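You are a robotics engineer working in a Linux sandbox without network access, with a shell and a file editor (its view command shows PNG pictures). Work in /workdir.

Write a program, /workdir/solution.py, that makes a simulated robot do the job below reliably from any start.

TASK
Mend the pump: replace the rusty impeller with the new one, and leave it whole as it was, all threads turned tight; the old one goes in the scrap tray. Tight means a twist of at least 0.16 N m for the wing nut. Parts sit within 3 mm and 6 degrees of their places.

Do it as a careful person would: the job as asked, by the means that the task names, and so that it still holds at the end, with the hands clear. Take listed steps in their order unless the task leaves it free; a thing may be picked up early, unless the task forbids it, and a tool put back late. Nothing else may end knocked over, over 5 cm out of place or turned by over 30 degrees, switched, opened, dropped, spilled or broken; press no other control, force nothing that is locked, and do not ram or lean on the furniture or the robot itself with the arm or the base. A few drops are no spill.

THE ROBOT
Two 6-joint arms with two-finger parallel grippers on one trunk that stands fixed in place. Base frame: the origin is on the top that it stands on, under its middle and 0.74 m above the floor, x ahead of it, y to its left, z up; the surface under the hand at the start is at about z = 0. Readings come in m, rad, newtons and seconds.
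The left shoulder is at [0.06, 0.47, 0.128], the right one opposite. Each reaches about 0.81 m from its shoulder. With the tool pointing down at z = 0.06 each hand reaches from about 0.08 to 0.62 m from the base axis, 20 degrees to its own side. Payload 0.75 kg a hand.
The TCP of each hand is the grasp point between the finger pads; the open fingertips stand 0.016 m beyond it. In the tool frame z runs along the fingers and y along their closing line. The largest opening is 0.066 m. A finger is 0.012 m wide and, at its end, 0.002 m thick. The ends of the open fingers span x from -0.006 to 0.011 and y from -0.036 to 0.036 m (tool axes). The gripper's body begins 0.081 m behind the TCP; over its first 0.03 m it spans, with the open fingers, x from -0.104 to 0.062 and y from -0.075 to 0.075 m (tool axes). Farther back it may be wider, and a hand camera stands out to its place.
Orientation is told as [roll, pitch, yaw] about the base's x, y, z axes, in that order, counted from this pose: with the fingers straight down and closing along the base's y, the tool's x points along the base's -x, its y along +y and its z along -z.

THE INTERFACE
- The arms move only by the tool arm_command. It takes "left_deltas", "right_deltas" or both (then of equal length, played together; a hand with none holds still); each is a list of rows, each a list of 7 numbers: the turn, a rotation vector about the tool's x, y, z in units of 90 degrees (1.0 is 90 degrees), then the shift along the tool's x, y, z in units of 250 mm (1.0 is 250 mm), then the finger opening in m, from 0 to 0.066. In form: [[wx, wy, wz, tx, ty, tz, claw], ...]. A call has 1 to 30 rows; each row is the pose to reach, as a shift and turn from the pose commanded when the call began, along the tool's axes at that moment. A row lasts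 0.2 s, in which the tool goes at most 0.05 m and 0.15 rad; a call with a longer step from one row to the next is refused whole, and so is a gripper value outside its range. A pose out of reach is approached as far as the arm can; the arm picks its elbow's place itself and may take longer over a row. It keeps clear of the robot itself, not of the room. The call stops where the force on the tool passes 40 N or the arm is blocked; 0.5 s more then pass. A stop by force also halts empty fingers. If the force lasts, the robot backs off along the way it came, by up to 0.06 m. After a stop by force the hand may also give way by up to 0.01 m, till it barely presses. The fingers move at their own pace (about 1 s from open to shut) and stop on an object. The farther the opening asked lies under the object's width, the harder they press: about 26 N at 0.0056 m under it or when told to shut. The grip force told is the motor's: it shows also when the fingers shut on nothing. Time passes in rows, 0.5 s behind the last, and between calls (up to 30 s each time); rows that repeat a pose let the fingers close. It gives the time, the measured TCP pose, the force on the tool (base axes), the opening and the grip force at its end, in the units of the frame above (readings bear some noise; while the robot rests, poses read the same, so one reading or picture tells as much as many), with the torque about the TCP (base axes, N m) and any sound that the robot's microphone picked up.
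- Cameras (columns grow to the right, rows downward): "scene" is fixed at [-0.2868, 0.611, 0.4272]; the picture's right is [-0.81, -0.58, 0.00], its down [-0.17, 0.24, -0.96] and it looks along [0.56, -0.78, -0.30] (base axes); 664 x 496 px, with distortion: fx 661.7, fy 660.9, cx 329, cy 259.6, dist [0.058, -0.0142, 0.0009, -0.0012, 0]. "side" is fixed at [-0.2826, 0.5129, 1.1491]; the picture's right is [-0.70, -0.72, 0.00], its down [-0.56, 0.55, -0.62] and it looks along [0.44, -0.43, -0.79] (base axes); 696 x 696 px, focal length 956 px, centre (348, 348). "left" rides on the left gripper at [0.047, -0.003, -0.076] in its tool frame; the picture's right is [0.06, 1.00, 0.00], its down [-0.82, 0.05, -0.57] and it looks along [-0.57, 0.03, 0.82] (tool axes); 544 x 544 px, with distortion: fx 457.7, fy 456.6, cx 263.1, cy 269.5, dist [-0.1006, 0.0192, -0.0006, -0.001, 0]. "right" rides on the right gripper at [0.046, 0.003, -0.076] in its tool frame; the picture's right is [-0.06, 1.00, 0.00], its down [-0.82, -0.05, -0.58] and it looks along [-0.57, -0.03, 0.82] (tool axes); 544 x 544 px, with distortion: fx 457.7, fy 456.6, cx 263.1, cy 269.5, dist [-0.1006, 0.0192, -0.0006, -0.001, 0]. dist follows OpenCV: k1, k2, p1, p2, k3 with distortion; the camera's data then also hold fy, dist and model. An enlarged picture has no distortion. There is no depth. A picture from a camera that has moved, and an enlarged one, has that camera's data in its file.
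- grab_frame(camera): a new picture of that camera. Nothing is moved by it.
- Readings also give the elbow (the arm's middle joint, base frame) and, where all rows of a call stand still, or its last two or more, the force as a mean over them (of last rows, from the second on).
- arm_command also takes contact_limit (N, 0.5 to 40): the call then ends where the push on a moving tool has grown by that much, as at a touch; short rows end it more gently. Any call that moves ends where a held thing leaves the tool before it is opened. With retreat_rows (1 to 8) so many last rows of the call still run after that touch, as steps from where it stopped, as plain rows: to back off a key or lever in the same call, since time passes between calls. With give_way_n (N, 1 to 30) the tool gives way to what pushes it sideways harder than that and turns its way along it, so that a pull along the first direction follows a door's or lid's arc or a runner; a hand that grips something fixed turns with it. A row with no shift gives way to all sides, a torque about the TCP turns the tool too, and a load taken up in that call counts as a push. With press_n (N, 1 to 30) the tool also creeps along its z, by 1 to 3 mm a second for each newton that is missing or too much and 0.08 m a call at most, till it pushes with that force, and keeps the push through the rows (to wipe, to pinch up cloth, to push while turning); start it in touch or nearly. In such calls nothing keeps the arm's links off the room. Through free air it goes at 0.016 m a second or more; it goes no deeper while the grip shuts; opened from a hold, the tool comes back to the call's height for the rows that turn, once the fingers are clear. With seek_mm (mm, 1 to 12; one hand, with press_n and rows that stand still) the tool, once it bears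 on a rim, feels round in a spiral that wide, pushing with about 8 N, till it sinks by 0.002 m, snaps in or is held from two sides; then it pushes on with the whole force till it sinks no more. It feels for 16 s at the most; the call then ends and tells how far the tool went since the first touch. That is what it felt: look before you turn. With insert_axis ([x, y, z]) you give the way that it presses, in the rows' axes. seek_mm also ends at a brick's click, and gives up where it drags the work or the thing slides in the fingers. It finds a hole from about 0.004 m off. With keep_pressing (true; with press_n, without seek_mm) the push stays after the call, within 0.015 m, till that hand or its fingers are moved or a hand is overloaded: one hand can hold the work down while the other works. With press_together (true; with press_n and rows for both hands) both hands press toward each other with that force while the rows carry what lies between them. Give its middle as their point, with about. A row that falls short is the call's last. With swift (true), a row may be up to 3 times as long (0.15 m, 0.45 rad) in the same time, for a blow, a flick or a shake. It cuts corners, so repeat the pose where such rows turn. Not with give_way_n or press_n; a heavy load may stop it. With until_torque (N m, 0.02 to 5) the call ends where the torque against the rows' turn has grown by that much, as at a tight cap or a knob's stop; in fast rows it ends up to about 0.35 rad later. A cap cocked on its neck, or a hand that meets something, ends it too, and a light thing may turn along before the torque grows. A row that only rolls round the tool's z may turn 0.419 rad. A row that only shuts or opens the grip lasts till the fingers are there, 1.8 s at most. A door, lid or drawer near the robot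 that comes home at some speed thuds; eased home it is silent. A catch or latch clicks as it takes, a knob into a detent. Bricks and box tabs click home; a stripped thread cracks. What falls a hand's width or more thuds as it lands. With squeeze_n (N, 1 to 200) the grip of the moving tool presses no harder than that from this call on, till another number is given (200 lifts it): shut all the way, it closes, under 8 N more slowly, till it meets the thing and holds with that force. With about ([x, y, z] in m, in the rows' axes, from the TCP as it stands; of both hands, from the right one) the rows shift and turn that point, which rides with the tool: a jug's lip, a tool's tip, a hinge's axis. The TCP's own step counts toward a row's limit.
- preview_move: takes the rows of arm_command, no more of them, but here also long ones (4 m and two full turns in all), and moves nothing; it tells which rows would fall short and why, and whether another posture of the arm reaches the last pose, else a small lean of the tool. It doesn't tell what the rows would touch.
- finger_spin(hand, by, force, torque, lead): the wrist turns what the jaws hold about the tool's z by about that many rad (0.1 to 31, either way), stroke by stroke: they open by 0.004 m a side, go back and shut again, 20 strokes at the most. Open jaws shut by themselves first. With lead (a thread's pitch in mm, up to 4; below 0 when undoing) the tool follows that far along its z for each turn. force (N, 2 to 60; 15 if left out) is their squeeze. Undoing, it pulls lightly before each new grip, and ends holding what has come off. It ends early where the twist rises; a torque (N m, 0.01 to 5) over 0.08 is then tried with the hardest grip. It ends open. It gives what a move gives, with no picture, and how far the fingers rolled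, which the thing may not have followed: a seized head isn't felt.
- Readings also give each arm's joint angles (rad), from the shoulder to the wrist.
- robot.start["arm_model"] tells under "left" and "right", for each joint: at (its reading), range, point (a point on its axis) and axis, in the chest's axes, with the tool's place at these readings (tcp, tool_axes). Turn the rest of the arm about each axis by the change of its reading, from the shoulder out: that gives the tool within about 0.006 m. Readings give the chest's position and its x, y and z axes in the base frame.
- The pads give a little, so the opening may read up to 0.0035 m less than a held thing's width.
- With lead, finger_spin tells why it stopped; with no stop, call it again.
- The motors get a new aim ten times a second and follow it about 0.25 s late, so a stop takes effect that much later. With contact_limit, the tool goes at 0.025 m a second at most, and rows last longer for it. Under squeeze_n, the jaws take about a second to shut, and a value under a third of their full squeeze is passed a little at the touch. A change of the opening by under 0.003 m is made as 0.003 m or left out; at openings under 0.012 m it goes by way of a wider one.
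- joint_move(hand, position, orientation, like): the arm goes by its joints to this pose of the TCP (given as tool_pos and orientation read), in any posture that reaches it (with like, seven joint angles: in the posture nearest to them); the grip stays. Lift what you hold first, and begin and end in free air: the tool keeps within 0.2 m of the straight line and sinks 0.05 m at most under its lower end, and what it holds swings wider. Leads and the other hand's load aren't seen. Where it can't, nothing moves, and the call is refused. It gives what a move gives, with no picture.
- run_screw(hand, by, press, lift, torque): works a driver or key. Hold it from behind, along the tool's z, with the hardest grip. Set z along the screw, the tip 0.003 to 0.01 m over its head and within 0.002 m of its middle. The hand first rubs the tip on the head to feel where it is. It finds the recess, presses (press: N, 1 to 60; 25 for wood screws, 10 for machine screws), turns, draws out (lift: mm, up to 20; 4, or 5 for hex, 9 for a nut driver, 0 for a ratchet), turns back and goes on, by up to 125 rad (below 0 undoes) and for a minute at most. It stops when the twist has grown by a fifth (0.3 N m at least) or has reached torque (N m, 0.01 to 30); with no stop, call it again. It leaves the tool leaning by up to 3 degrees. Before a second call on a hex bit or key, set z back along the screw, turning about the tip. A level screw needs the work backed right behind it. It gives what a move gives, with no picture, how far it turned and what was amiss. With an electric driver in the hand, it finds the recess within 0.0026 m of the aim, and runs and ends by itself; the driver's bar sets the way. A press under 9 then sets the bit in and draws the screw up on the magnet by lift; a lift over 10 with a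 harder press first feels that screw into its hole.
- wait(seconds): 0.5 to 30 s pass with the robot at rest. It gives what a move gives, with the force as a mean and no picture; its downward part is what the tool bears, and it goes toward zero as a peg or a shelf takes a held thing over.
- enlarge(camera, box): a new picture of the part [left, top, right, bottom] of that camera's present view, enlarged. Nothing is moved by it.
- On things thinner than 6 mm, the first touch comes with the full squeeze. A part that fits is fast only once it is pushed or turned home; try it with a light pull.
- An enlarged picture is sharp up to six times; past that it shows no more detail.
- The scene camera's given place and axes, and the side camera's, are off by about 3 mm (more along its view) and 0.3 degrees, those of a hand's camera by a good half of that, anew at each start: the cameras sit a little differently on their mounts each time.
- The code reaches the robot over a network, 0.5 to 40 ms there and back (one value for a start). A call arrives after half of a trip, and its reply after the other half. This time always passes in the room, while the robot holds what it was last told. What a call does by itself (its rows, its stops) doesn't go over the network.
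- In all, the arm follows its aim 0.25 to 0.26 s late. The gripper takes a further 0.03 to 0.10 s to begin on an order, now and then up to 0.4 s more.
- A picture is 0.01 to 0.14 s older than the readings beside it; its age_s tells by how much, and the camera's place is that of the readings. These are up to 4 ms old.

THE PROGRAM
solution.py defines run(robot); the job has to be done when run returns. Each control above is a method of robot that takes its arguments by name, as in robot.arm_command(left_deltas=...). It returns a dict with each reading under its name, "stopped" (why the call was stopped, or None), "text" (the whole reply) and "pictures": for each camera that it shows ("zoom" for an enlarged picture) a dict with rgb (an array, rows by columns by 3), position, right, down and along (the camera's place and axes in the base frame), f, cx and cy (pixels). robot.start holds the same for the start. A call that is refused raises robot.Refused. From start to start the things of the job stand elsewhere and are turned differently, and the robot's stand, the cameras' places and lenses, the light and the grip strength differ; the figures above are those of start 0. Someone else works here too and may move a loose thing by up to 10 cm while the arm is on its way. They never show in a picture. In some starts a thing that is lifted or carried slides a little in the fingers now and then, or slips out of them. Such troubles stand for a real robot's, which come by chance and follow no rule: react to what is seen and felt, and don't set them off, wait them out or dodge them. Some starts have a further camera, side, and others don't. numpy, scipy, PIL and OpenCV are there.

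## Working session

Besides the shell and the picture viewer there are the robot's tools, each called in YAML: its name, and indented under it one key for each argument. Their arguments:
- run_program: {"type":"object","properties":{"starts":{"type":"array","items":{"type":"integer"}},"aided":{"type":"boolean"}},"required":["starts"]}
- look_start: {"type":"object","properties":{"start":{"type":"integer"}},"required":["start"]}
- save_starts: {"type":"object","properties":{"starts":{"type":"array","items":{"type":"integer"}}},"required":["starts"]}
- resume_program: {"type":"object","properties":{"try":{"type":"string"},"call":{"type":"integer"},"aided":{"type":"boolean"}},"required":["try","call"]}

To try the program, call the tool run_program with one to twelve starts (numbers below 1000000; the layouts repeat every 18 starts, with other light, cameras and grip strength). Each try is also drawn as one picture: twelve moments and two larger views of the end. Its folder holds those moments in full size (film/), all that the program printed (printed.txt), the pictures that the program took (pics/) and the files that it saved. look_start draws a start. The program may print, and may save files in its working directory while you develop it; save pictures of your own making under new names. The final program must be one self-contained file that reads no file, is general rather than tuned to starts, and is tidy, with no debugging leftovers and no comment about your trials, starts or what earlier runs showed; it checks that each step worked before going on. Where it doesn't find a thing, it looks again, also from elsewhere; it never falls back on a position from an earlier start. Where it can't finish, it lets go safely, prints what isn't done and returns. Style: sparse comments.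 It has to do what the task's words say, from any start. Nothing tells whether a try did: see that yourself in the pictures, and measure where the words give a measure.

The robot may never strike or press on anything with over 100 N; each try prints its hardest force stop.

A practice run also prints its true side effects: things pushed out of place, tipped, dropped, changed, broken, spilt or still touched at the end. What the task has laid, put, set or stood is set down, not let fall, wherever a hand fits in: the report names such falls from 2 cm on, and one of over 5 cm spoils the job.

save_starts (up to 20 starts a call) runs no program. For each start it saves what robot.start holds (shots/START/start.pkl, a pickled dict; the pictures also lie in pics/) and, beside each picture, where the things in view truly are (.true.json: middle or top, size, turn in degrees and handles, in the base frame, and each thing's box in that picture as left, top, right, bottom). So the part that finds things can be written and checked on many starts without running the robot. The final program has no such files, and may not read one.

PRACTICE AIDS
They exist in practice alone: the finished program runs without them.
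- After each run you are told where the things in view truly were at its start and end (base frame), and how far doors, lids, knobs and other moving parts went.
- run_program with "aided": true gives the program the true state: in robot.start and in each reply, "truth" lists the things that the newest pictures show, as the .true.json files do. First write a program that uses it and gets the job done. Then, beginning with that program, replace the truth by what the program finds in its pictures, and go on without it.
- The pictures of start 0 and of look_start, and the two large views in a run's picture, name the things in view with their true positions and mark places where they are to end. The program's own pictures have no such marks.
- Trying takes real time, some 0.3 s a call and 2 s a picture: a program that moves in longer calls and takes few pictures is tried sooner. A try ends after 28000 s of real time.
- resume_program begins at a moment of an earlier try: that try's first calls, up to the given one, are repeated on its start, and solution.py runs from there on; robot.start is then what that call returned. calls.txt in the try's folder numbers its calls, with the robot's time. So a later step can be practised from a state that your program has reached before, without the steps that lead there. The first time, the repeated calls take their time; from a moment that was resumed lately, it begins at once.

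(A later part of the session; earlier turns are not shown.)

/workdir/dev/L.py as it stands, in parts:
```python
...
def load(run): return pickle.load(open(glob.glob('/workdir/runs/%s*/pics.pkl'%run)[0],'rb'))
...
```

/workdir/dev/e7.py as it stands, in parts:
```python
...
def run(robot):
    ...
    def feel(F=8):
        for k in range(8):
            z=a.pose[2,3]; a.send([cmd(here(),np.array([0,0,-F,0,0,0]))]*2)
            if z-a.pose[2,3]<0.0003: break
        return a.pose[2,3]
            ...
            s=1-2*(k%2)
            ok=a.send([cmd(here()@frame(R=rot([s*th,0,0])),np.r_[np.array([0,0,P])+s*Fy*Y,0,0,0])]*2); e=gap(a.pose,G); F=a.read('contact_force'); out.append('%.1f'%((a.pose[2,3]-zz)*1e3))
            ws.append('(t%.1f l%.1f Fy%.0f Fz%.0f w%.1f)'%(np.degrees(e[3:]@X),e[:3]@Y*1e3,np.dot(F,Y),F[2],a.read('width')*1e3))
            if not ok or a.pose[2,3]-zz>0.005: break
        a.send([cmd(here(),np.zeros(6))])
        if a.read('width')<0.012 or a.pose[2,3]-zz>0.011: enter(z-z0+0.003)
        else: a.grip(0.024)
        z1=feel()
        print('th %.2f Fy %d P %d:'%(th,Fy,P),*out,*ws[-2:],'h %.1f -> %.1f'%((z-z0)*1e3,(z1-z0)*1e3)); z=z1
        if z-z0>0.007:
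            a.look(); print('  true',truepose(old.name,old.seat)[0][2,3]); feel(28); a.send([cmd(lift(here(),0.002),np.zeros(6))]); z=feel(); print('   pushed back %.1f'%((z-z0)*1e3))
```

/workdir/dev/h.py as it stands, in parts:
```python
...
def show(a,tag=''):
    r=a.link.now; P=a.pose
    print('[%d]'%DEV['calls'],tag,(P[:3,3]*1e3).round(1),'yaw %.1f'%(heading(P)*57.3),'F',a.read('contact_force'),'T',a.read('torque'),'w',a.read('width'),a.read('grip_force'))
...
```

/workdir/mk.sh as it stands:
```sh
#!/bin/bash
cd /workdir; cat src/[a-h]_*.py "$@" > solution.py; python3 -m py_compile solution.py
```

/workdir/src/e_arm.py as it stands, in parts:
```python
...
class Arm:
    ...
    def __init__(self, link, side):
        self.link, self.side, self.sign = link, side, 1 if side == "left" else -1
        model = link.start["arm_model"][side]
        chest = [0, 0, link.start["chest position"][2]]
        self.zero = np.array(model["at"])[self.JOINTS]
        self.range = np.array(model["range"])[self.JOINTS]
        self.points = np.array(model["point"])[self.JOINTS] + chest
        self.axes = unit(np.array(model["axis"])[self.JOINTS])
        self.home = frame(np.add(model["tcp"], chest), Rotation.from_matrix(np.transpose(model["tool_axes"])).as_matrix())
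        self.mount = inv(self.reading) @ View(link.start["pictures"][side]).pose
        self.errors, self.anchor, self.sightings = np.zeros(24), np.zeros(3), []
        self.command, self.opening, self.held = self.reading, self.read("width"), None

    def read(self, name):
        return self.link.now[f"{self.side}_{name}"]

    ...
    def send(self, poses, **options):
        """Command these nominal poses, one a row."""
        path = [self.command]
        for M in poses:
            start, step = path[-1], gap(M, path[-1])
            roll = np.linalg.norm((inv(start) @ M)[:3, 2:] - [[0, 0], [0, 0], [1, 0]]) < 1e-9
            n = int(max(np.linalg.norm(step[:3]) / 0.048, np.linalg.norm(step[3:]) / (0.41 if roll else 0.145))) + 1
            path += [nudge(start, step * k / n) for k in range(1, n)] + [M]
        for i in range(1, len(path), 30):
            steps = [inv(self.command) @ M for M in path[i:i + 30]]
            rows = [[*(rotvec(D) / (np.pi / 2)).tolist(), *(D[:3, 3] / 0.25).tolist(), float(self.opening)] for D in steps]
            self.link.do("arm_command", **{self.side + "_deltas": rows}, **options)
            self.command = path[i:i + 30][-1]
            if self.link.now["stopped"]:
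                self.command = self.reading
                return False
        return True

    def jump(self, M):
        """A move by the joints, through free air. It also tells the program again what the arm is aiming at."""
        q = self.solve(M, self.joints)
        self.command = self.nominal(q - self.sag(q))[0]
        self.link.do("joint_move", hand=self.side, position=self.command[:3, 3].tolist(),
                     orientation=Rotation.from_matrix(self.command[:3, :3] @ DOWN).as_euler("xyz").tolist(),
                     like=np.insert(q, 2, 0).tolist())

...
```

resume_program:
  try: "023_start2"
  call: 280
  aided: true

```text
start 2: the program ran to its end; ended at 647 s after 323 calls; force stops 1, the hardest at 40 N; side effects: cp worn is still touched; picture: runs/026_start2/film.png
truly, at the start (base frame, m): new impeller middle [0.282, -0.158, 0.014], turned 107.0 degrees; pump cover middle [0.26, -0.053, 0.109], turned -90.0 degrees; wing nut middle [0.26, 0.005, 0.113], turned -90.0 degrees; wing nut middle [0.26, -0.111, 0.113], turned -90.0 degrees; rusty impeller middle [0.26, -0.053, 0.094], turned -90.0 degrees; scrap top [0.171, 0.138, 0.004], turned -105.0 degrees; scrap tray middle [0.171, 0.138, 0.014], turned -105.0 degrees; pump leaflet middle [0.477, -0.063, 0.133], turned -101.0 degrees
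truly, at the end (base frame, m): new impeller middle [0.282, -0.158, 0.014], turned 107.0 degrees; pump cover middle [0.214, -0.301, 0.017], turned -75.0 degrees; wing nut middle [0.324, 0.243, 0.011], turned 79.0 degrees; wing nut middle [0.099, -0.154, 0.011], turned -113.0 degrees; rusty impeller middle [0.26, -0.053, 0.094], turned -92.0 degrees; scrap top [0.171, 0.138, 0.004], turned -105.0 degrees; pump leaflet middle [0.477, -0.063, 0.133], turned -101.0 degrees; scrap tray middle [0.171, 0.138, 0.014], turned -105.0 degrees; tool battery middle [0.28, 0.74, 0.168], turned -90.0 degrees
y-28 Fz1 w17.2) (t0.2 l-0.3 Fy31 Fz-18 w17.5) h 0.6 -> 0.5
th 0.00 Fy 20 P 14: 0.1 5.2 (t-0.1 l0.7 Fy-38 Fz-6 w17.2) (t0.5 l-0.3 Fy34 Fz-19 w17.5) h 0.5 -> 0.8
[337] STOP stopped in row 3 (right hand): the arm was blocked; the commanded pose is now the measured one
th 0.00 Fy 28 P 10: 0.3 (t0.1 l0.3 Fy1 Fz2 w17.2) h 0.8 -> 5.6
[343] STOP stopped in row 2 (right hand): the held thing left the tool; the commanded pose is now the measured one
th 0.04 Fy 0 P 13: 20.1 (t-0.6 l3.5 Fy3 Fz1 w0.0) h 5.6 -> 14.5
  true 0.081
   pushed back 8.4
[368] STOP stopped in row 2 (right hand): the held thing left the tool; the commanded pose is now the measured one
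th 0.08 Fy 0 P 10: 24.5 (t1.7 l-0.9 Fy1 Fz0 w0.0) h 8.4 -> 16.6
  true 0.081
   pushed back 6.5
[404] STOP stopped in row 1 (right hand): the held thing left the tool; the commanded pose is now the measured one
th 0.08 Fy 0 P 4: 1.1 2.2 4.9 6.2 (t3.3 l0.8 Fy-5 Fz-17 w17.2) (t-4.1 l-0.7 Fy4 Fz-5 w17.2) h 6.5 -> 15.8
  true 0.081
   pushed back 6.0
[436] STOP stopped in row 3 (right hand): the held thing left the tool; the commanded pose is now the measured one
th 0.14 Fy 0 P 3: 4.1 17.3 (t6.7 l2.2 Fy-7 Fz-16 w17.2) (t-10.1 l7.2 Fy2 Fz0 w0.0) h 6.0 -> 14.1
  true 0.08
   pushed back 5.5
[464] STOP stopped in row 2 (right hand): the held thing left the tool; the commanded pose is now the measured one
th 0.06 Fy 12 P 10: 22.5 (t-2.9 l19.8 Fy-2 Fz-3 w0.0) h 5.5 -> 16.9
  true 0.08
   pushed back 4.6
[496] STOP stopped in row 2 (right hand): the held thing left the tool; the commanded pose is now the measured one
th 0.06 Fy -12 P 10: 19.3 (t5.0 l-13.5 Fy2 Fz2 w0.0) h 4.6 -> 15.4
  true 0.08
   pushed back 6.6
[523] STOP stopped in row 2 (right hand): the force on the tool passed its limit at 40 N (the readings are from after the stop); the commanded pose is now the measured one
th 0.06 Fy 20 P 10: 0.6 (t1.3 l0.9 Fy1 Fz3 w17.2) h 6.6 -> 19.7
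  true 0.08
   pushed back 4.1
[535] STOP stopped in row 3 (right hand): the held thing left the tool; the commanded pose is now the measured one
th 0.06 Fy -20 P 10: 18.4 (t7.4 l-22.9 Fy3 Fz1 w0.0) h 4.1 -> 13.4
  true 0.08
   pushed back 2.3
th 0.00 Fy 0 P 19: 1.9 3.6 4.6 6.3 (t0.1 l0.3 Fy1 Fz-21 w17.2) (t0.1 l0.1 Fy2 Fz-21 w17.2) h 2.3 -> 14.4
  true 0.08
   pushed back 4.2
[581] STOP stopped in row 2 (right hand): the held thing left the tool; the commanded pose is now the measured one
th 0.00 Fy 0 P 22: 35.0 (t-4.3 l8.8 Fy2 Fz1 w0.0) h 4.2 -> 12.4
  true 0.08
   pushed back 7.1
```

```bash
cd /workdir && head -c 1200 runs/026_start2/printed.txt; python3 - <<'EOF'
import pickle,numpy as np
L,k=pickle.load(open('runs/026_start2/pics.pkl','rb'))
for e in k['log']:
    if e['n'] in (337,343): print(list(e.keys())); print(e['text'])
for e in k['log']:
    if 333<=e['n']<=366 and 'right_deltas' in e['k']:
        print(e['n'],np.round(np.array(e['k']['right_deltas'][-1][3:6])*250,1),e['k']['right_deltas'][-1][6],e['right_tool_pos'],e['right_contact_force'],e['stopped'] and 'STOP')
EOF
```

```text
z0 0.1065510676165868
th 0.00 Fy 12 P 13: -0.0 2.6 2.3 2.8 2.9 3.2 3.1 4.2 4.8 4.8 5.8 (t0.3 l-0.3 Fy21 Fz-20 w17.2) (t0.2 l0.6 Fy-23 Fz-8 w17.2) h 0.0 -> 0.6
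th 0.00 Fy 20 P 10: -0.1 6.1 (t-0.5 l0.4 Fy-28 Fz1 w17.2) (t0.2 l-0.3 Fy31 Fz-18 w17.5) h 0.6 -> 0.5
th 0.00 Fy 20 P 14: 0.1 5.2 (t-0.1 l0.7 Fy-38 Fz-6 w17.2) (t0.5 l-0.3 Fy34 Fz-19 w17.5) h 0.5 -> 0.8
[337] STOP stopped in row 3 (right hand): the arm was blocked; the commanded pose is now the measured one
th 0.00 Fy 28 P 10: 0.3 (t0.1 l0.3 Fy1 Fz2 w17.2) h 0.8 -> 5.6
[343] STOP stopped in row 2 (right hand): the held thing left the tool; the commanded pose is now the measured one
th 0.04 Fy 0 P 13: 20.1 (t-0.6 l3.5 Fy3 Fz1 w0.0) h 5.6 -> 14.5
  true 0.081
   pushed back 8.4
[368] STOP stopped in row 2 (right hand): the held thing left the tool; the commanded pose is now the measured one
th 0.08 Fy 0 P 10: 24.5 (t1.7 l-0.9 Fy1 Fz0 w0.0) h 8.4 -> 16.6
  true 0.081
   pushed back 6.5
[404] STOP stopped in row 1 (right hand): the held thing left the tool; the commanded pose is now the measured one
th 0.08 Fy 0 P 4: 1.1 2.2 4.9 6.2 (t3.3 l0.8 Fy-5 Fz-17 w17.2) (t-4.1 l-0.7 Fy4 Fz-5 w17.2) h 6.5 -> 15.8
  true 0.081
   pushed back['stopped', 'text', 'time_s', 'left_tool_pos', 'left_orientation', 'left_contact_force', 'left_torque', 'left_width', 'left_grip_force', 'left_joint angles', 'left_elbow', 'right_tool_pos', 'right_orientation', 'right_contact_force', 'right_torque', 'right_width', 'right_grip_force', 'right_joint angles', 'right_elbow', "right joints allow a turn about the tool's z of", 'chest position', 'chest axes', 'stops so far', 'stopped in row 3 (right hand)', 'n', 'k', 'control', 'pose']
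time_s: 430.3
left_tool_pos: [0.2173, 0.3743, 0.2014]
left_orientation: [0.002, -0.007, -0.028]
left_contact_force: [-0.3, 0.4, -0.1]
left_torque: [-0.01, 0.02, -0.01]
left_width: 0.0476
left_grip_force: 0.1
left_joint angles: [0.553, -0.588, 0.0, 2.19, -0.005, 1.534, 0.525]
left_elbow: [-0.0392, 0.531, 0.4109]
right_tool_pos: [0.2624, -0.0559, 0.1067]
right_orientation: [-0.035, -0.021, -0.346]
right_contact_force: [0.7, 1.2, 1.7]
right_torque: [0.03, 0.01, -0.02]
right_width: 0.0172
right_grip_force: 33.1
right_joint angles: [1.127, 0.417, 0.0, 1.395, -0.024, 1.361, 1.478]
right_elbow: [0.1361, -0.3107, 0.3778]
right joints allow a turn about the tool's z of: [1.571, -4.538]
chest position: [-0.0001, 0.0, 0.128]
chest axes: [[1.0, 0.0001, 0.0], [-0.0001, 1.0, 0.0], [0.0, 0.0, 1.0]]
stops so far: 1
stopped in row 3 (right hand): the arm was blocked; the commanded pose is now the measured one
['stopped', 'text', 'time_s', 'left_tool_pos', 'left_orientation', 'left_contact_force', 'left_torque', 'left_width', 'left_grip_force', 'left_joint angles', 'left_elbow', 'right_tool_pos', 'right_orientation', 'right_contact_force', 'right_torque', 'right_width', 'right_grip_force', 'right_joint angles', 'right_elbow', "right joints allow a turn about the tool's z of", 'chest position', 'chest axes', 'stops so far', 'stopped in row 2 (right hand)', 'n', 'k', 'control', 'pose']
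time_s: 435.9
left_tool_pos: [0.2173, 0.3742, 0.2014]
left_orientation: [0.002, -0.007, -0.028]
left_contact_force: [0.0, 0.7, 0.9]
left_torque: [0.02, 0.02, -0.03]
left_width: 0.0476
left_grip_force: 0.1
left_joint angles: [0.553, -0.588, 0.0, 2.19, -0.005, 1.534, 0.525]
left_elbow: [-0.0392, 0.531, 0.4109]
right_tool_pos: [0.2642, -0.053, 0.1351]
right_orientation: [-0.023, -0.026, -0.349]
right_contact_force: [1.8, 2.7, 0.7]
right_torque: [-0.03, 0.02, 0.06]
right_width: 0.0
right_grip_force: 24.8
right_joint angles: [1.127, 0.401, 0.0, 1.323, -0.028, 1.436, 1.48]
right_elbow: [0.1342, -0.3149, 0.3811]
right joints allow a turn about the tool's z of: [1.571, -4.538]
chest position: [-0.0001, -0.0001, 0.128]
chest axes: [[1.0, 0.0, 0.0], [0.0, 1.0, 0.0], [0.0, 0.0, 1.0]]
stops so far: 1
stopped in row 2 (right hand): the held thing left the tool; the commanded pose is now the measured one
333 [0.1 0.1 3.2] 0.024 [0.2621, -0.0563, 0.1067] [-1.4, 0.3, 4.0] None
334 [0.  0.1 1.9] 0.024 [0.2622, -0.0561, 0.1064] [0.7, 2.0, 8.0] None
335 [ -1.2   2.6 -10.5] 0.024 [0.2623, -0.0558, 0.1064] [0.8, 2.0, 2.3] None
336 [0. 0. 0.] 0.0 [0.2623, -0.0559, 0.1064] [-0.1, 2.6, 0.7] None
337 [ -4.5  42.3 -31. ] 0.0 [0.2624, -0.0559, 0.1067] [0.7, 1.2, 1.7] STOP
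338 [ -1.8   2.7 -13. ] 0.0 [0.2623, -0.0559, 0.1066] [1.9, 5.3, -8.2] None
339 [0. 0. 0.] 0.024 [0.2626, -0.0557, 0.1109] [0.3, -0.2, -3.2] None
340 [ 1.2 -2.9  6.5] 0.024 [0.2627, -0.0557, 0.1111] [0.7, 2.2, -1.2] None
341 [ -1.2   2.5 -11. ] 0.024 [0.2622, -0.0561, 0.1136] [-0.3, 0.5, -2.9] None
342 [0. 0. 0.] 0.0 [0.262, -0.0559, 0.115] [1.5, 2.6, 0.4] None
343 [ -2.2   2.9 -21.5] 0.0 [0.2642, -0.053, 0.1351] [1.8, 2.7, 0.7] STOP
344 [ -1.2  -1.2 -13. ] 0.0 [0.2626, -0.0548, 0.1394] [1.4, 3.3, -1.6] None
345 [ -2.7   0.7 -12.1] 0.0 [0.2633, -0.0549, 0.1503] [0.2, 0.7, -3.2] None
346 [0. 0. 0.] 0.024 [0.2643, -0.0548, 0.1542] [-0.6, -0.7, -2.7] None
347 [ 2.8 -1.9  9.4] 0.024 [0.2644, -0.0541, 0.1503] [2.6, 5.2, 1.7] None
348 [-2.3 -2.7  3.7] 0.024 [0.2642, -0.0555, 0.1492] [1.2, 2.4, 1.1] None
349 [2.5 0.  2.8] 0.024 [0.2642, -0.0562, 0.1491] [0.5, 1.3, 2.3] None
350 [1.  0.3 2.3] 0.024 [0.2637, -0.056, 0.1471] [-0.4, 1.7, 1.8] None
351 [-1.1  3.  -5.1] 0.024 [0.2633, -0.0561, 0.147] [-3.4, -6.4, -1.8] None
352 [ 0.6  0.3 24.3] 0.024 [0.2646, -0.0538, 0.1288] [0.6, 1.3, 1.5] None
353 [ 0.2 -0.1 -0.1] 0.024 [0.2649, -0.054, 0.1283] [0.0, -0.8, 1.6] None
354 [ 0.1 -2.1  7.7] 0.024 [0.2639, -0.0558, 0.1215] [-0.6, -0.3, 2.1] None
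355 [ 0.2 -0.3  0.5] 0.024 [0.2634, -0.0565, 0.1197] [-0.7, -1.0, 1.7] None
356 [ 0.2 -0.5  0.9] 0.024 [0.2635, -0.0564, 0.1193] [0.1, 2.5, 1.2] None
357 [-3.4  4.3 -6.3] 0.024 [0.2656, -0.0576, 0.1193] [-3.4, -4.6, -2.0] None
358 [5.  0.4 0. ] 0.024 [0.2646, -0.0563, 0.12] [-0.4, -3.8, -0.9] None
359 [-1.3 -3.  -2.3] 0.024 [0.2632, -0.0577, 0.1201] [-0.6, -0.6, -0.6] None
361 [ 3.2 -6.8 26.5] 0.024 [0.2609, -0.0591, 0.1077] [2.6, 5.1, 7.9] None
362 [ 0.1  0.4 12.3] 0.024 [0.2606, -0.0586, 0.1068] [1.6, 0.9, 20.6] None
363 [0.  0.  0.8] 0.024 [0.2606, -0.0586, 0.1067] [-0.5, -2.6, 19.7] None
364 [ -3.9   7.6 -39.8] 0.024 [0.2625, -0.0588, 0.1129] [0.2, 1.4, -3.1] None
365 [ 1.2 -2.8  6.5] 0.024 [0.2629, -0.0597, 0.1139] [-1.9, -1.9, -2.6] None
366 [ -1.3   2.4 -11.8] 0.024 [0.2627, -0.0591, 0.117] [-0.3, -0.2, -3.3] None
```

```bash
cd /workdir && python3 - <<'EOF'
import re
s=open('src/e_arm.py').read()
s=s.replace('''            if self.link.now["stopped"]:
                self.command = self.reading
                return False
''','''            self.stopped = self.link.now["stopped"]
            if self.stopped:
                self.jump(self.pose)
                return False
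''')
s=s.replace('''self.command, self.opening, self.held = self.reading, self.read("width"), None''','''self.command, self.opening, self.held, self.stopped = self.reading, self.read("width"), None, None''')
open('src/e_arm.py','w').write(s)
s=open('dev/e7.py').read()
s=re.sub(r'for th,Fy,P in \[.*\]:','for th,Fy,P in [(0,28,10),(.14,0,10),(.2,0,8),(.2,0,11),(.28,0,8),(.1,0,12),(.06,0,14),(.14,8,10),(.14,-8,10),(.14,0,10),(.2,8,8),(.2,-8,8),(.1,10,8),(.1,-10,8)]:',s)
s=s.replace("*ws[-2:],","*ws[-1:],")
open('dev/e7.py','w').write(s)
EOF
./mk.sh dev/h.py dev/st.py dev/e7.py
```

```text
(no output)
```

resume_program:
  try: "023_start2"
  call: 280
  aided: true

```text
start 2: the program ran to its end; ended at 558 s after 194 calls; force stops 1, the hardest at 50 N; side effects: cp worn is still touched; picture: runs/027_start2/film.png
truly, at the start (base frame, m): new impeller middle [0.282, -0.158, 0.014], turned 107.0 degrees; pump cover middle [0.26, -0.053, 0.109], turned -90.0 degrees; wing nut middle [0.26, 0.005, 0.113], turned -90.0 degrees; wing nut middle [0.26, -0.111, 0.113], turned -90.0 degrees; rusty impeller middle [0.26, -0.053, 0.094], turned -90.0 degrees; scrap top [0.171, 0.138, 0.004], turned -105.0 degrees; scrap tray middle [0.171, 0.138, 0.014], turned -105.0 degrees; pump leaflet middle [0.477, -0.063, 0.133], turned -101.0 degrees
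truly, at the end (base frame, m): new impeller middle [0.282, -0.158, 0.014], turned 107.0 degrees; pump cover middle [0.214, -0.301, 0.017], turned -75.0 degrees; wing nut middle [0.324, 0.243, 0.011], turned 79.0 degrees; wing nut middle [0.099, -0.154, 0.011], turned -113.0 degrees; rusty impeller middle [0.26, -0.053, 0.1], turned -90.0 degrees; scrap top [0.171, 0.138, 0.004], turned -105.0 degrees; pump leaflet middle [0.477, -0.063, 0.133], turned -101.0 degrees; scrap tray middle [0.171, 0.138, 0.014], turned -105.0 degrees; tool battery middle [0.28, 0.74, 0.168], turned -90.0 degrees
z0 0.10649808154183493
[299] STOP stopped in row 3 (right hand): the force on the tool passed its limit at 50 N (the readings are from after the stop); the commanded pose is now the measured one
th 0.00 Fy 28 P 10: -0.1 (t-0.1 l0.5 Fy-2 Fz0 w17.2) h 0.0 -> 0.1
th 0.14 Fy 0 P 10: 2.3 4.0 9.0 (t6.6 l2.0 Fy-4 Fz-16 w17.5) h 0.1 -> 0.8
th 0.20 Fy 0 P 8: 1.5 4.2 7.7 (t10.2 l2.6 Fy-5 Fz-14 w17.9) h 0.8 -> 0.9
th 0.20 Fy 0 P 11: 2.7 5.4 (t-10.4 l-2.1 Fy-2 Fz-3 w18.3) h 0.9 -> 1.8
th 0.28 Fy 0 P 8: 1.7 6.3 (t-15.0 l-3.5 Fy-6 Fz2 w19.1) h 1.8 -> 1.9
th 0.10 Fy 0 P 12: 3.5 4.6 9.8 (t4.4 l1.0 Fy-6 Fz-18 w17.2) h 1.9 -> 2.5
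th 0.06 Fy 0 P 14: 8.2 (t2.0 l0.8 Fy-6 Fz-18 w17.5) h 2.5 -> 3.0
th 0.14 Fy 8 P 10: 0.8 2.8 4.3 6.3 (t-7.0 l-1.7 Fy15 Fz-5 w17.5) h 3.0 -> 3.7
th 0.14 Fy -8 P 10: 3.5 5.9 (t-7.8 l-0.9 Fy-14 Fz1 w18.3) h 3.7 -> 3.8
th 0.14 Fy 0 P 10: 1.8 3.6 6.2 (t6.9 l2.1 Fy-5 Fz-17 w17.9) h 3.8 -> 3.8
th 0.20 Fy 8 P 8: 1.1 3.7 6.6 (t9.5 l3.0 Fy-15 Fz-15 w17.9) h 3.8 -> 4.8
th 0.20 Fy -8 P 8: 1.4 5.1 (t-10.7 l-1.8 Fy-17 Fz3 w18.7) h 4.8 -> 5.3
th 0.10 Fy 10 P 8: 0.0 0.6 1.5 2.2 2.8 3.4 4.0 4.6 5.4 (t4.5 l2.0 Fy-26 Fz-14 w17.2) h 5.3 -> 7.4
  true 0.08700000000000001
   pushed back 6.9
[450] STOP stopped in row 1 (right hand): the held thing left the tool; the commanded pose is now the measured one
th 0.10 Fy -10 P 8: 2.6 4.3 10.9 (t4.9 l-0.0 Fy14 Fz-14 w17.9) h 6.9 -> 8.2
  true 0.08700000000000001
   pushed back 6.1
```

```bash
cd /workdir && python3 - <<'EOF'
import re
s=open('dev/e7.py').read()
s=re.sub(r'for th,Fy,P in \[.*\]:','for th,Fy,P in [(.05,10,8),(.07,10,5),(.1,10,5),(.1,10,8),(.07,13,7),(.07,7,8),(.1,6,7),(.14,10,5),(.04,10,10),(.1,10,2),(.07,10,8),(.07,10,10)]:',s)
s=s.replace("*ws[-1:],","*ws[-2:],").replace("feel(28)","feel(33); feel(33); show(a)")
open('dev/e7.py','w').write(s)
EOF
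./mk.sh dev/h.py dev/st.py dev/e7.py
```

```text
(no output)
```

resume_program:
  try: "023_start2"
  call: 280
  aided: true

```text
start 2: the program ran to its end; ended at 582 s after 230 calls; force stops 0; side effects: cp worn is still touched; picture: runs/028_start2/film.png
truly, at the start (base frame, m): new impeller middle [0.282, -0.158, 0.014], turned 107.0 degrees; pump cover middle [0.26, -0.053, 0.109], turned -90.0 degrees; wing nut middle [0.26, 0.005, 0.113], turned -90.0 degrees; wing nut middle [0.26, -0.111, 0.113], turned -90.0 degrees; rusty impeller middle [0.26, -0.053, 0.094], turned -90.0 degrees; scrap top [0.171, 0.138, 0.004], turned -105.0 degrees; scrap tray middle [0.171, 0.138, 0.014], turned -105.0 degrees; pump leaflet middle [0.477, -0.063, 0.133], turned -101.0 degrees
truly, at the end (base frame, m): new impeller middle [0.282, -0.158, 0.014], turned 107.0 degrees; pump cover middle [0.214, -0.301, 0.017], turned -75.0 degrees; wing nut middle [0.324, 0.243, 0.011], turned 79.0 degrees; wing nut middle [0.099, -0.154, 0.011], turned -113.0 degrees; rusty impeller middle [0.26, -0.053, 0.103], turned -92.0 degrees; scrap top [0.171, 0.138, 0.004], turned -105.0 degrees; pump leaflet middle [0.477, -0.063, 0.133], turned -101.0 degrees; scrap tray middle [0.171, 0.138, 0.014], turned -105.0 degrees; tool battery middle [0.28, 0.74, 0.168], turned -90.0 degrees
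z0 0.10649771920960538
th 0.05 Fy 10 P 8: 0.1 0.3 0.9 1.0 1.3 1.4 2.2 2.2 2.9 3.0 3.1 3.4 (t1.6 l0.9 Fy-26 Fz-12 w17.2) (t-2.2 l-0.7 Fy28 Fz-7 w17.2) h 0.0 -> 1.7
th 0.07 Fy 10 P 5: -0.1 0.3 0.7 0.5 0.9 0.9 1.3 1.3 1.8 2.0 2.1 2.1 (t2.6 l1.3 Fy-26 Fz-11 w17.2) (t-2.1 l-0.8 Fy19 Fz-2 w17.2) h 1.7 -> 3.0
th 0.10 Fy 10 P 5: 0.4 1.1 2.3 2.9 3.7 4.2 5.2 (t-4.5 l-1.4 Fy27 Fz-3 w17.5) (t4.2 l1.5 Fy-23 Fz-11 w17.5) h 3.0 -> 4.2
th 0.10 Fy 10 P 8: 0.1 0.5 1.5 1.9 3.0 3.5 4.4 5.1 (t4.9 l1.8 Fy-28 Fz-14 w17.2) (t-4.4 l-1.6 Fy20 Fz-4 w17.2) h 4.2 -> 5.6
th 0.07 Fy 13 P 7: 0.2 0.3 2.8 3.2 4.8 5.0 5.9 (t-2.8 l-1.5 Fy31 Fz-6 w17.2) (t2.3 l1.5 Fy-27 Fz-12 w17.2) h 5.6 -> 7.4
  true 0.08700000000000001
[384]  [261.9 -48.9 107.8] yaw -26.0 F [1.7, 0.8, 30.7] T [-0.02, 0.16, 0.1] w 0.0246 1.0
   pushed back 1.2
th 0.07 Fy 7 P 8: 0.4 0.6 1.4 1.8 2.4 2.9 3.4 3.8 4.3 4.8 5.4 (t-3.0 l-1.0 Fy15 Fz-2 w17.2) (t2.6 l1.4 Fy-19 Fz-10 w17.2) h 1.2 -> 2.7
th 0.10 Fy 6 P 7: 0.4 1.2 2.0 2.8 3.9 4.5 5.4 (t-4.1 l-1.4 Fy13 Fz-4 w17.2) (t4.8 l2.1 Fy-17 Fz-15 w17.2) h 2.7 -> 4.5
th 0.14 Fy 10 P 5: 0.7 0.7 2.2 3.0 4.3 4.9 5.8 (t-6.4 l-2.0 Fy21 Fz-2 w17.5) (t6.2 l2.1 Fy-23 Fz-9 w17.5) h 4.5 -> 5.1
th 0.04 Fy 10 P 10: 0.3 0.2 1.4 1.4 3.2 3.1 6.1 (t-1.0 l-0.6 Fy27 Fz-10 w17.2) (t0.6 l0.8 Fy-23 Fz-16 w17.2) h 5.1 -> 6.7
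th 0.10 Fy 10 P 2: 0.2 -0.1 0.3 0.0 0.2 0.1 0.4 0.4 0.6 0.5 0.8 0.8 (t4.4 l2.0 Fy-26 Fz-6 w17.2) (t-4.4 l-1.5 Fy26 Fz1 w17.2) h 6.7 -> 6.9
th 0.07 Fy 10 P 8: 0.1 0.4 1.0 1.4 2.0 2.1 2.7 2.9 3.5 4.0 5.6 (t-2.7 l-1.2 Fy23 Fz-7 w17.2) (t2.5 l1.6 Fy-20 Fz-15 w17.2) h 6.9 -> 9.3
  true 0.089
[487]  [260.6 -49.8 114.9] yaw -25.9 F [-0.3, -3.8, 29.6] T [0.11, 0.07, 0.14] w 0.0246 1.0
   pushed back 8.2
th 0.07 Fy 10 P 10: 0.4 0.9 3.5 3.8 7.6 (t-2.8 l-1.5 Fy28 Fz-10 w17.2) (t2.2 l1.7 Fy-22 Fz-13 w17.2) h 8.2 -> 10.1
  true 0.09
[507]  [261.1 -48.7 115.8] yaw -25.7 F [2.2, -0.5, 32.6] T [0.08, 0.16, 0.11] w 0.0246 0.8
   pushed back 9.5
```

```bash
cd /workdir && cat dev/L.py; cat src/b_mesh.py; python3 - <<'EOF'
import json,glob,numpy as np
for s in range(18):
    T={}
    for f in glob.glob(f'shots/{s}/pics/*.true.json'):
        d=json.load(open(f)); d=d['things'] if isinstance(d,dict) else d
        for x in d:
            if 'centre' in x: T[x['name']]=np.array(x['centre'][:2])
    r=lambda p:'(%.2f,%5.2f) L%.2f R%.2f'%(*p,np.linalg.norm(p-[.06,.47]),np.linalg.norm(p-[.06,-.47]))
    print(s,*[k[:6]+r(T[k]) if k in T else '-' for k in('pump cover','scrap tray','new impeller')],T.get('pump leaflet'))
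EOF
```

```text
import pickle,glob,time,json,sys,os
for _f in sorted(glob.glob('/workdir/src/[a-e]_*.py'))+['/workdir/dev/geo.py']: exec(open(_f).read())
np.set_printoptions(linewidth=200,suppress=True,precision=3)
def mm(d): return (np.array(d)*[1e3,1e3,1e3,57.3,57.3,57.3][:len(d)]).round(2)
def tool(r,h): return frame(r[h+'_tool_pos'],Rotation.from_euler('xyz',r[h+'_orientation']).as_matrix()@DOWN)
def overlay(view,items,s=2,box=None,gamma=1.0):
    im=cv2.resize(view.rgb[:,:,::-1],None,fx=s,fy=s,interpolation=cv2.INTER_CUBIC); im=(255*(im/255.)**gamma).astype('u1')
    for k,(m,p) in enumerate(items):
        b=view.blockers; view.blockers=[x for x in b if x[0] is not m]
        idx,w=view.outline(m,p); view.blockers=b
        for (u,v),ww in zip(view.project(carry(p,m.points[idx])),w):
            cv2.circle(im,(int(((u+.5)*s-.5)*16),int(((v+.5)*s-.5)*16)),14,[(0,0,255),(255,0,255),(0,255,0),(255,255,0)][k%4] if ww==1 else (255,80,0),-1,cv2.LINE_AA,4)
    return im if box is None else im[box[1]*s:box[3]*s,box[0]*s:box[2]*s]
def around(view,P,half):
    u,v=view.project(np.array(P)); h=half*view.scale(np.array(P)); return [int(max(u-h,0)),int(max(v-h,0)),int(max(u+h,2*h)),int(max(v+h,2*h))]
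def sheet(ims,cols,f='v/a.png',size=None):
    if size: ims=[cv2.resize(i,(size,int(size*i.shape[0]/i.shape[1])),interpolation=cv2.INTER_AREA) for i in ims]
    H=max(i.shape[0] for i in ims); W=max(i.shape[1] for i in ims)
    ims=[cv2.copyMakeBorder(i,0,H-i.shape[0],0,W-i.shape[1],0) for i in ims]
    while len(ims)%cols: ims.append(ims[0]*0)
    cv2.imwrite('/workdir/'+f,np.vstack([np.hstack(ims[i:i+cols]) for i in range(0,len(ims),cols)]))
def things(t): return t['things'] if isinstance(t,dict) else t
def load(run): return pickle.load(open(glob.glob('/workdir/runs/%s*/pics.pkl'%run)[0],'rb'))
def viewof(l):
    v=View(l['pic'],l['cam']); v.blockers=[(finger_model(l['w']),l['tool'])]; return v
def rectify(v,M,half,res=0.0001,grid=0.005,gamma=0.7):
    us=np.arange(-half,half,res); uu,vv=np.meshgrid(us,-us); uv=v.project(carry(M,np.stack([uu,vv,0*uu],-1))).astype('f4')
    im=cv2.remap(v.rgb[:,:,::-1].copy(),uv[...,0],uv[...,1],cv2.INTER_CUBIC); im=(255*(im/255.)**gamma).astype('u1')
    n=int(half/grid)
    for a in range(-n,n+1):
        for b in range(-n,n+1): cv2.drawMarker(im,(int(round((a*grid+half)/res)),int(round((half-b*grid)/res))),(0,0,255) if a and b else (255,0,0),cv2.MARKER_CROSS,5)
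    return im
# ---------------------------------------------------------------- part models (mm)

def lathe(profile, at=(0, 0), n=32, phase=0.0):
    a = np.arange(n) * 2 * np.pi / n + phase
    return np.array([np.c_[at[0] + r * np.cos(a), at[1] + r * np.sin(a), np.full(n, z)] for r, z in profile])


def prism(*layers):
    """Stack of (outline, height), closed at both ends."""
    rings = [np.c_[outline, np.full(len(outline), z)] for outline, z in layers]
    return np.array([rings[0] * 0 + rings[0].mean(0)] + rings + [rings[-1] * 0 + rings[-1].mean(0)])


def rounded(half_x, half_y, radius, at=(0, 0)):
    a = np.linspace(0, np.pi / 2, 6)
    corner = np.c_[half_x - radius + radius * np.cos(a), half_y - radius + radius * np.sin(a)]
    half = np.vstack([corner, corner[::-1] * [-1, 1]])
    return np.vstack([half, -half]) + at


def turned(solid, angle):
    return solid @ rot([0, 0, angle]).T


class Model:
    """Triangles of some lofted solids, and points along all their edges."""

    def __init__(self, solids, step, period=2 * np.pi, creases=True):
        self.period = period
        faces, edges, normals, base = [], [], [], 0
        for solid in solids:
            m, n = solid.shape[:2]
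            k = base + np.arange(m * n).reshape(m, n)
            k1 = np.roll(k, -1, 1)
            beside = np.roll(solid, -1, 1)
            area = np.cross(beside[1:] - solid[:-1], solid[1:] - beside[:-1])
            outward = unit(area) * np.sign(np.sum(area * (solid[:-1] + beside[1:] - 2 * solid.mean((0, 1)))))
            faces += [np.stack([k[:-1], k1[:-1], k1[1:]], -1), np.stack([k[:-1], k1[1:], k[1:]], -1)]
            edges += [np.stack([k[1:-1], k1[1:-1]], -1), np.stack([k[:-1], k[1:]], -1)]
            normals += [np.stack([outward[:-1], outward[1:]], 2), np.stack([np.roll(outward, 1, 1), outward], 2)]
            base += m * n
        self.vertices = np.vstack([s.reshape(-1, 3) for s in solids]) * MM
        corners = self.vertices[np.vstack([f.reshape(-1, 3) for f in faces])]
        area = np.cross(corners[:, 1] - corners[:, 0], corners[:, 2] - corners[:, 0])
        self.triangles = corners[np.linalg.norm(area, axis=1) > 1e-10]
        edges = np.vstack([e.reshape(-1, 2) for e in edges])
        normals = np.vstack([x.reshape(-1, 2, 3) for x in normals])
        bend = np.sum(normals[:, 0] * normals[:, 1], 1)
        span = self.vertices[edges[:, 1]] - self.vertices[edges[:, 0]]
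        length = np.linalg.norm(span, axis=1) * (bend < 0.9999)
        count = np.diff(np.floor(np.r_[0, np.cumsum(length)] / (step * MM))).astype(int)
        which = np.repeat(np.arange(len(edges)), count)
        self.ends = edges[which]
        self.along = np.concatenate([(np.arange(c) + 0.5) / c for c in count if c])
        self.points = self.vertices[self.ends[:, 0]] + self.along[:, None] * span[which]
        self.tangents = unit(span[which])
        self.normals = normals[which]
        self.sharp = (bend[which] < np.cos(32 * DEG)) & creases


0 pump c(0.31,-0.00) L0.54 R0.53 scrap (0.27, 0.15) L0.38 R0.66 new im(0.19,-0.14) L0.62 R0.36 [ 0.614 -0.097]
1 pump c(0.26,-0.05) L0.56 R0.46 scrap (0.27, 0.16) L0.37 R0.67 new im(0.40,-0.33) L0.86 R0.36 [0.565 0.075]
2 pump c(0.26,-0.05) L0.56 R0.46 scrap (0.17, 0.14) L0.35 R0.62 new im(0.28,-0.16) L0.67 R0.38 [ 0.477 -0.063]
3 pump c(0.31,-0.00) L0.54 R0.53 scrap (0.38, 0.13) L0.47 R0.68 new im(0.38,-0.20) L0.75 R0.42 [ 0.605 -0.098]
4 pump c(0.31,-0.05) L0.58 R0.49 scrap (0.38, 0.07) L0.52 R0.63 new im(0.20,-0.18) L0.67 R0.32 [0.591 0.037]
5 pump c(0.31,-0.00) L0.54 R0.53 scrap (0.36, 0.21) L0.40 R0.74 new im(0.28,-0.16) L0.66 R0.38 [ 0.592 -0.075]
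6 pump c(0.26, 0.05) L0.47 R0.55 scrap (0.26, 0.18) L0.35 R0.68 new im(0.43,-0.17) L0.73 R0.48 [0.48  0.173]
7 pump c(0.26, 0.05) L0.47 R0.55 scrap (0.17, 0.19) L0.30 R0.67 new im(0.26,-0.21) L0.71 R0.33 [0.565 0.125]
8 pump c(0.31, 0.05) L0.49 R0.57 scrap (0.41, 0.24) L0.41 R0.79 new im(0.30,-0.09) L0.60 R0.45 [0.602 0.105]
9 pump c(0.26, 0.05) L0.47 R0.55 scrap (0.23, 0.26) L0.27 R0.75 new im(0.17, 0.11) L0.38 R0.59 [0.509 0.116]
10 pump c(0.26, 0.05) L0.47 R0.55 scrap (0.33, 0.18) L0.39 R0.71 new im(0.27,-0.07) L0.58 R0.45 [ 0.551 -0.066]
11 pump c(0.21,-0.00) L0.50 R0.49 scrap (0.30, 0.23) L0.34 R0.74 new im(0.29,-0.26) L0.76 R0.31 [ 0.5   -0.032]
12 pump c(0.26, 0.05) L0.47 R0.55 scrap (0.21, 0.21) L0.30 R0.70 new im(0.33,-0.19) L0.71 R0.39 [0.524 0.171]
13 pump c(0.31,-0.00) L0.54 R0.53 scrap (0.29, 0.17) L0.38 R0.68 new im(0.29,-0.14) L0.65 R0.41 [0.533 0.049]
14 pump c(0.26,-0.05) L0.56 R0.46 scrap (0.24, 0.12) L0.40 R0.62 new im(0.17,-0.01) L0.49 R0.48 [0.537 0.045]
15 pump c(0.31,-0.00) L0.54 R0.53 scrap (0.27, 0.16) L0.38 R0.66 new im(0.35,-0.18) L0.72 R0.41 [ 0.543 -0.042]
16 pump c(0.31,-0.00) L0.54 R0.53 scrap (0.39, 0.12) L0.48 R0.68 new im(0.31,-0.12) L0.64 R0.43 [ 0.611 -0.133]
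17 pump c(0.16, 0.05) L0.43 R0.53 scrap (0.16, 0.28) L0.22 R0.76 new im(0.20,-0.24) L0.72 R0.27 [0.383 0.071]
```

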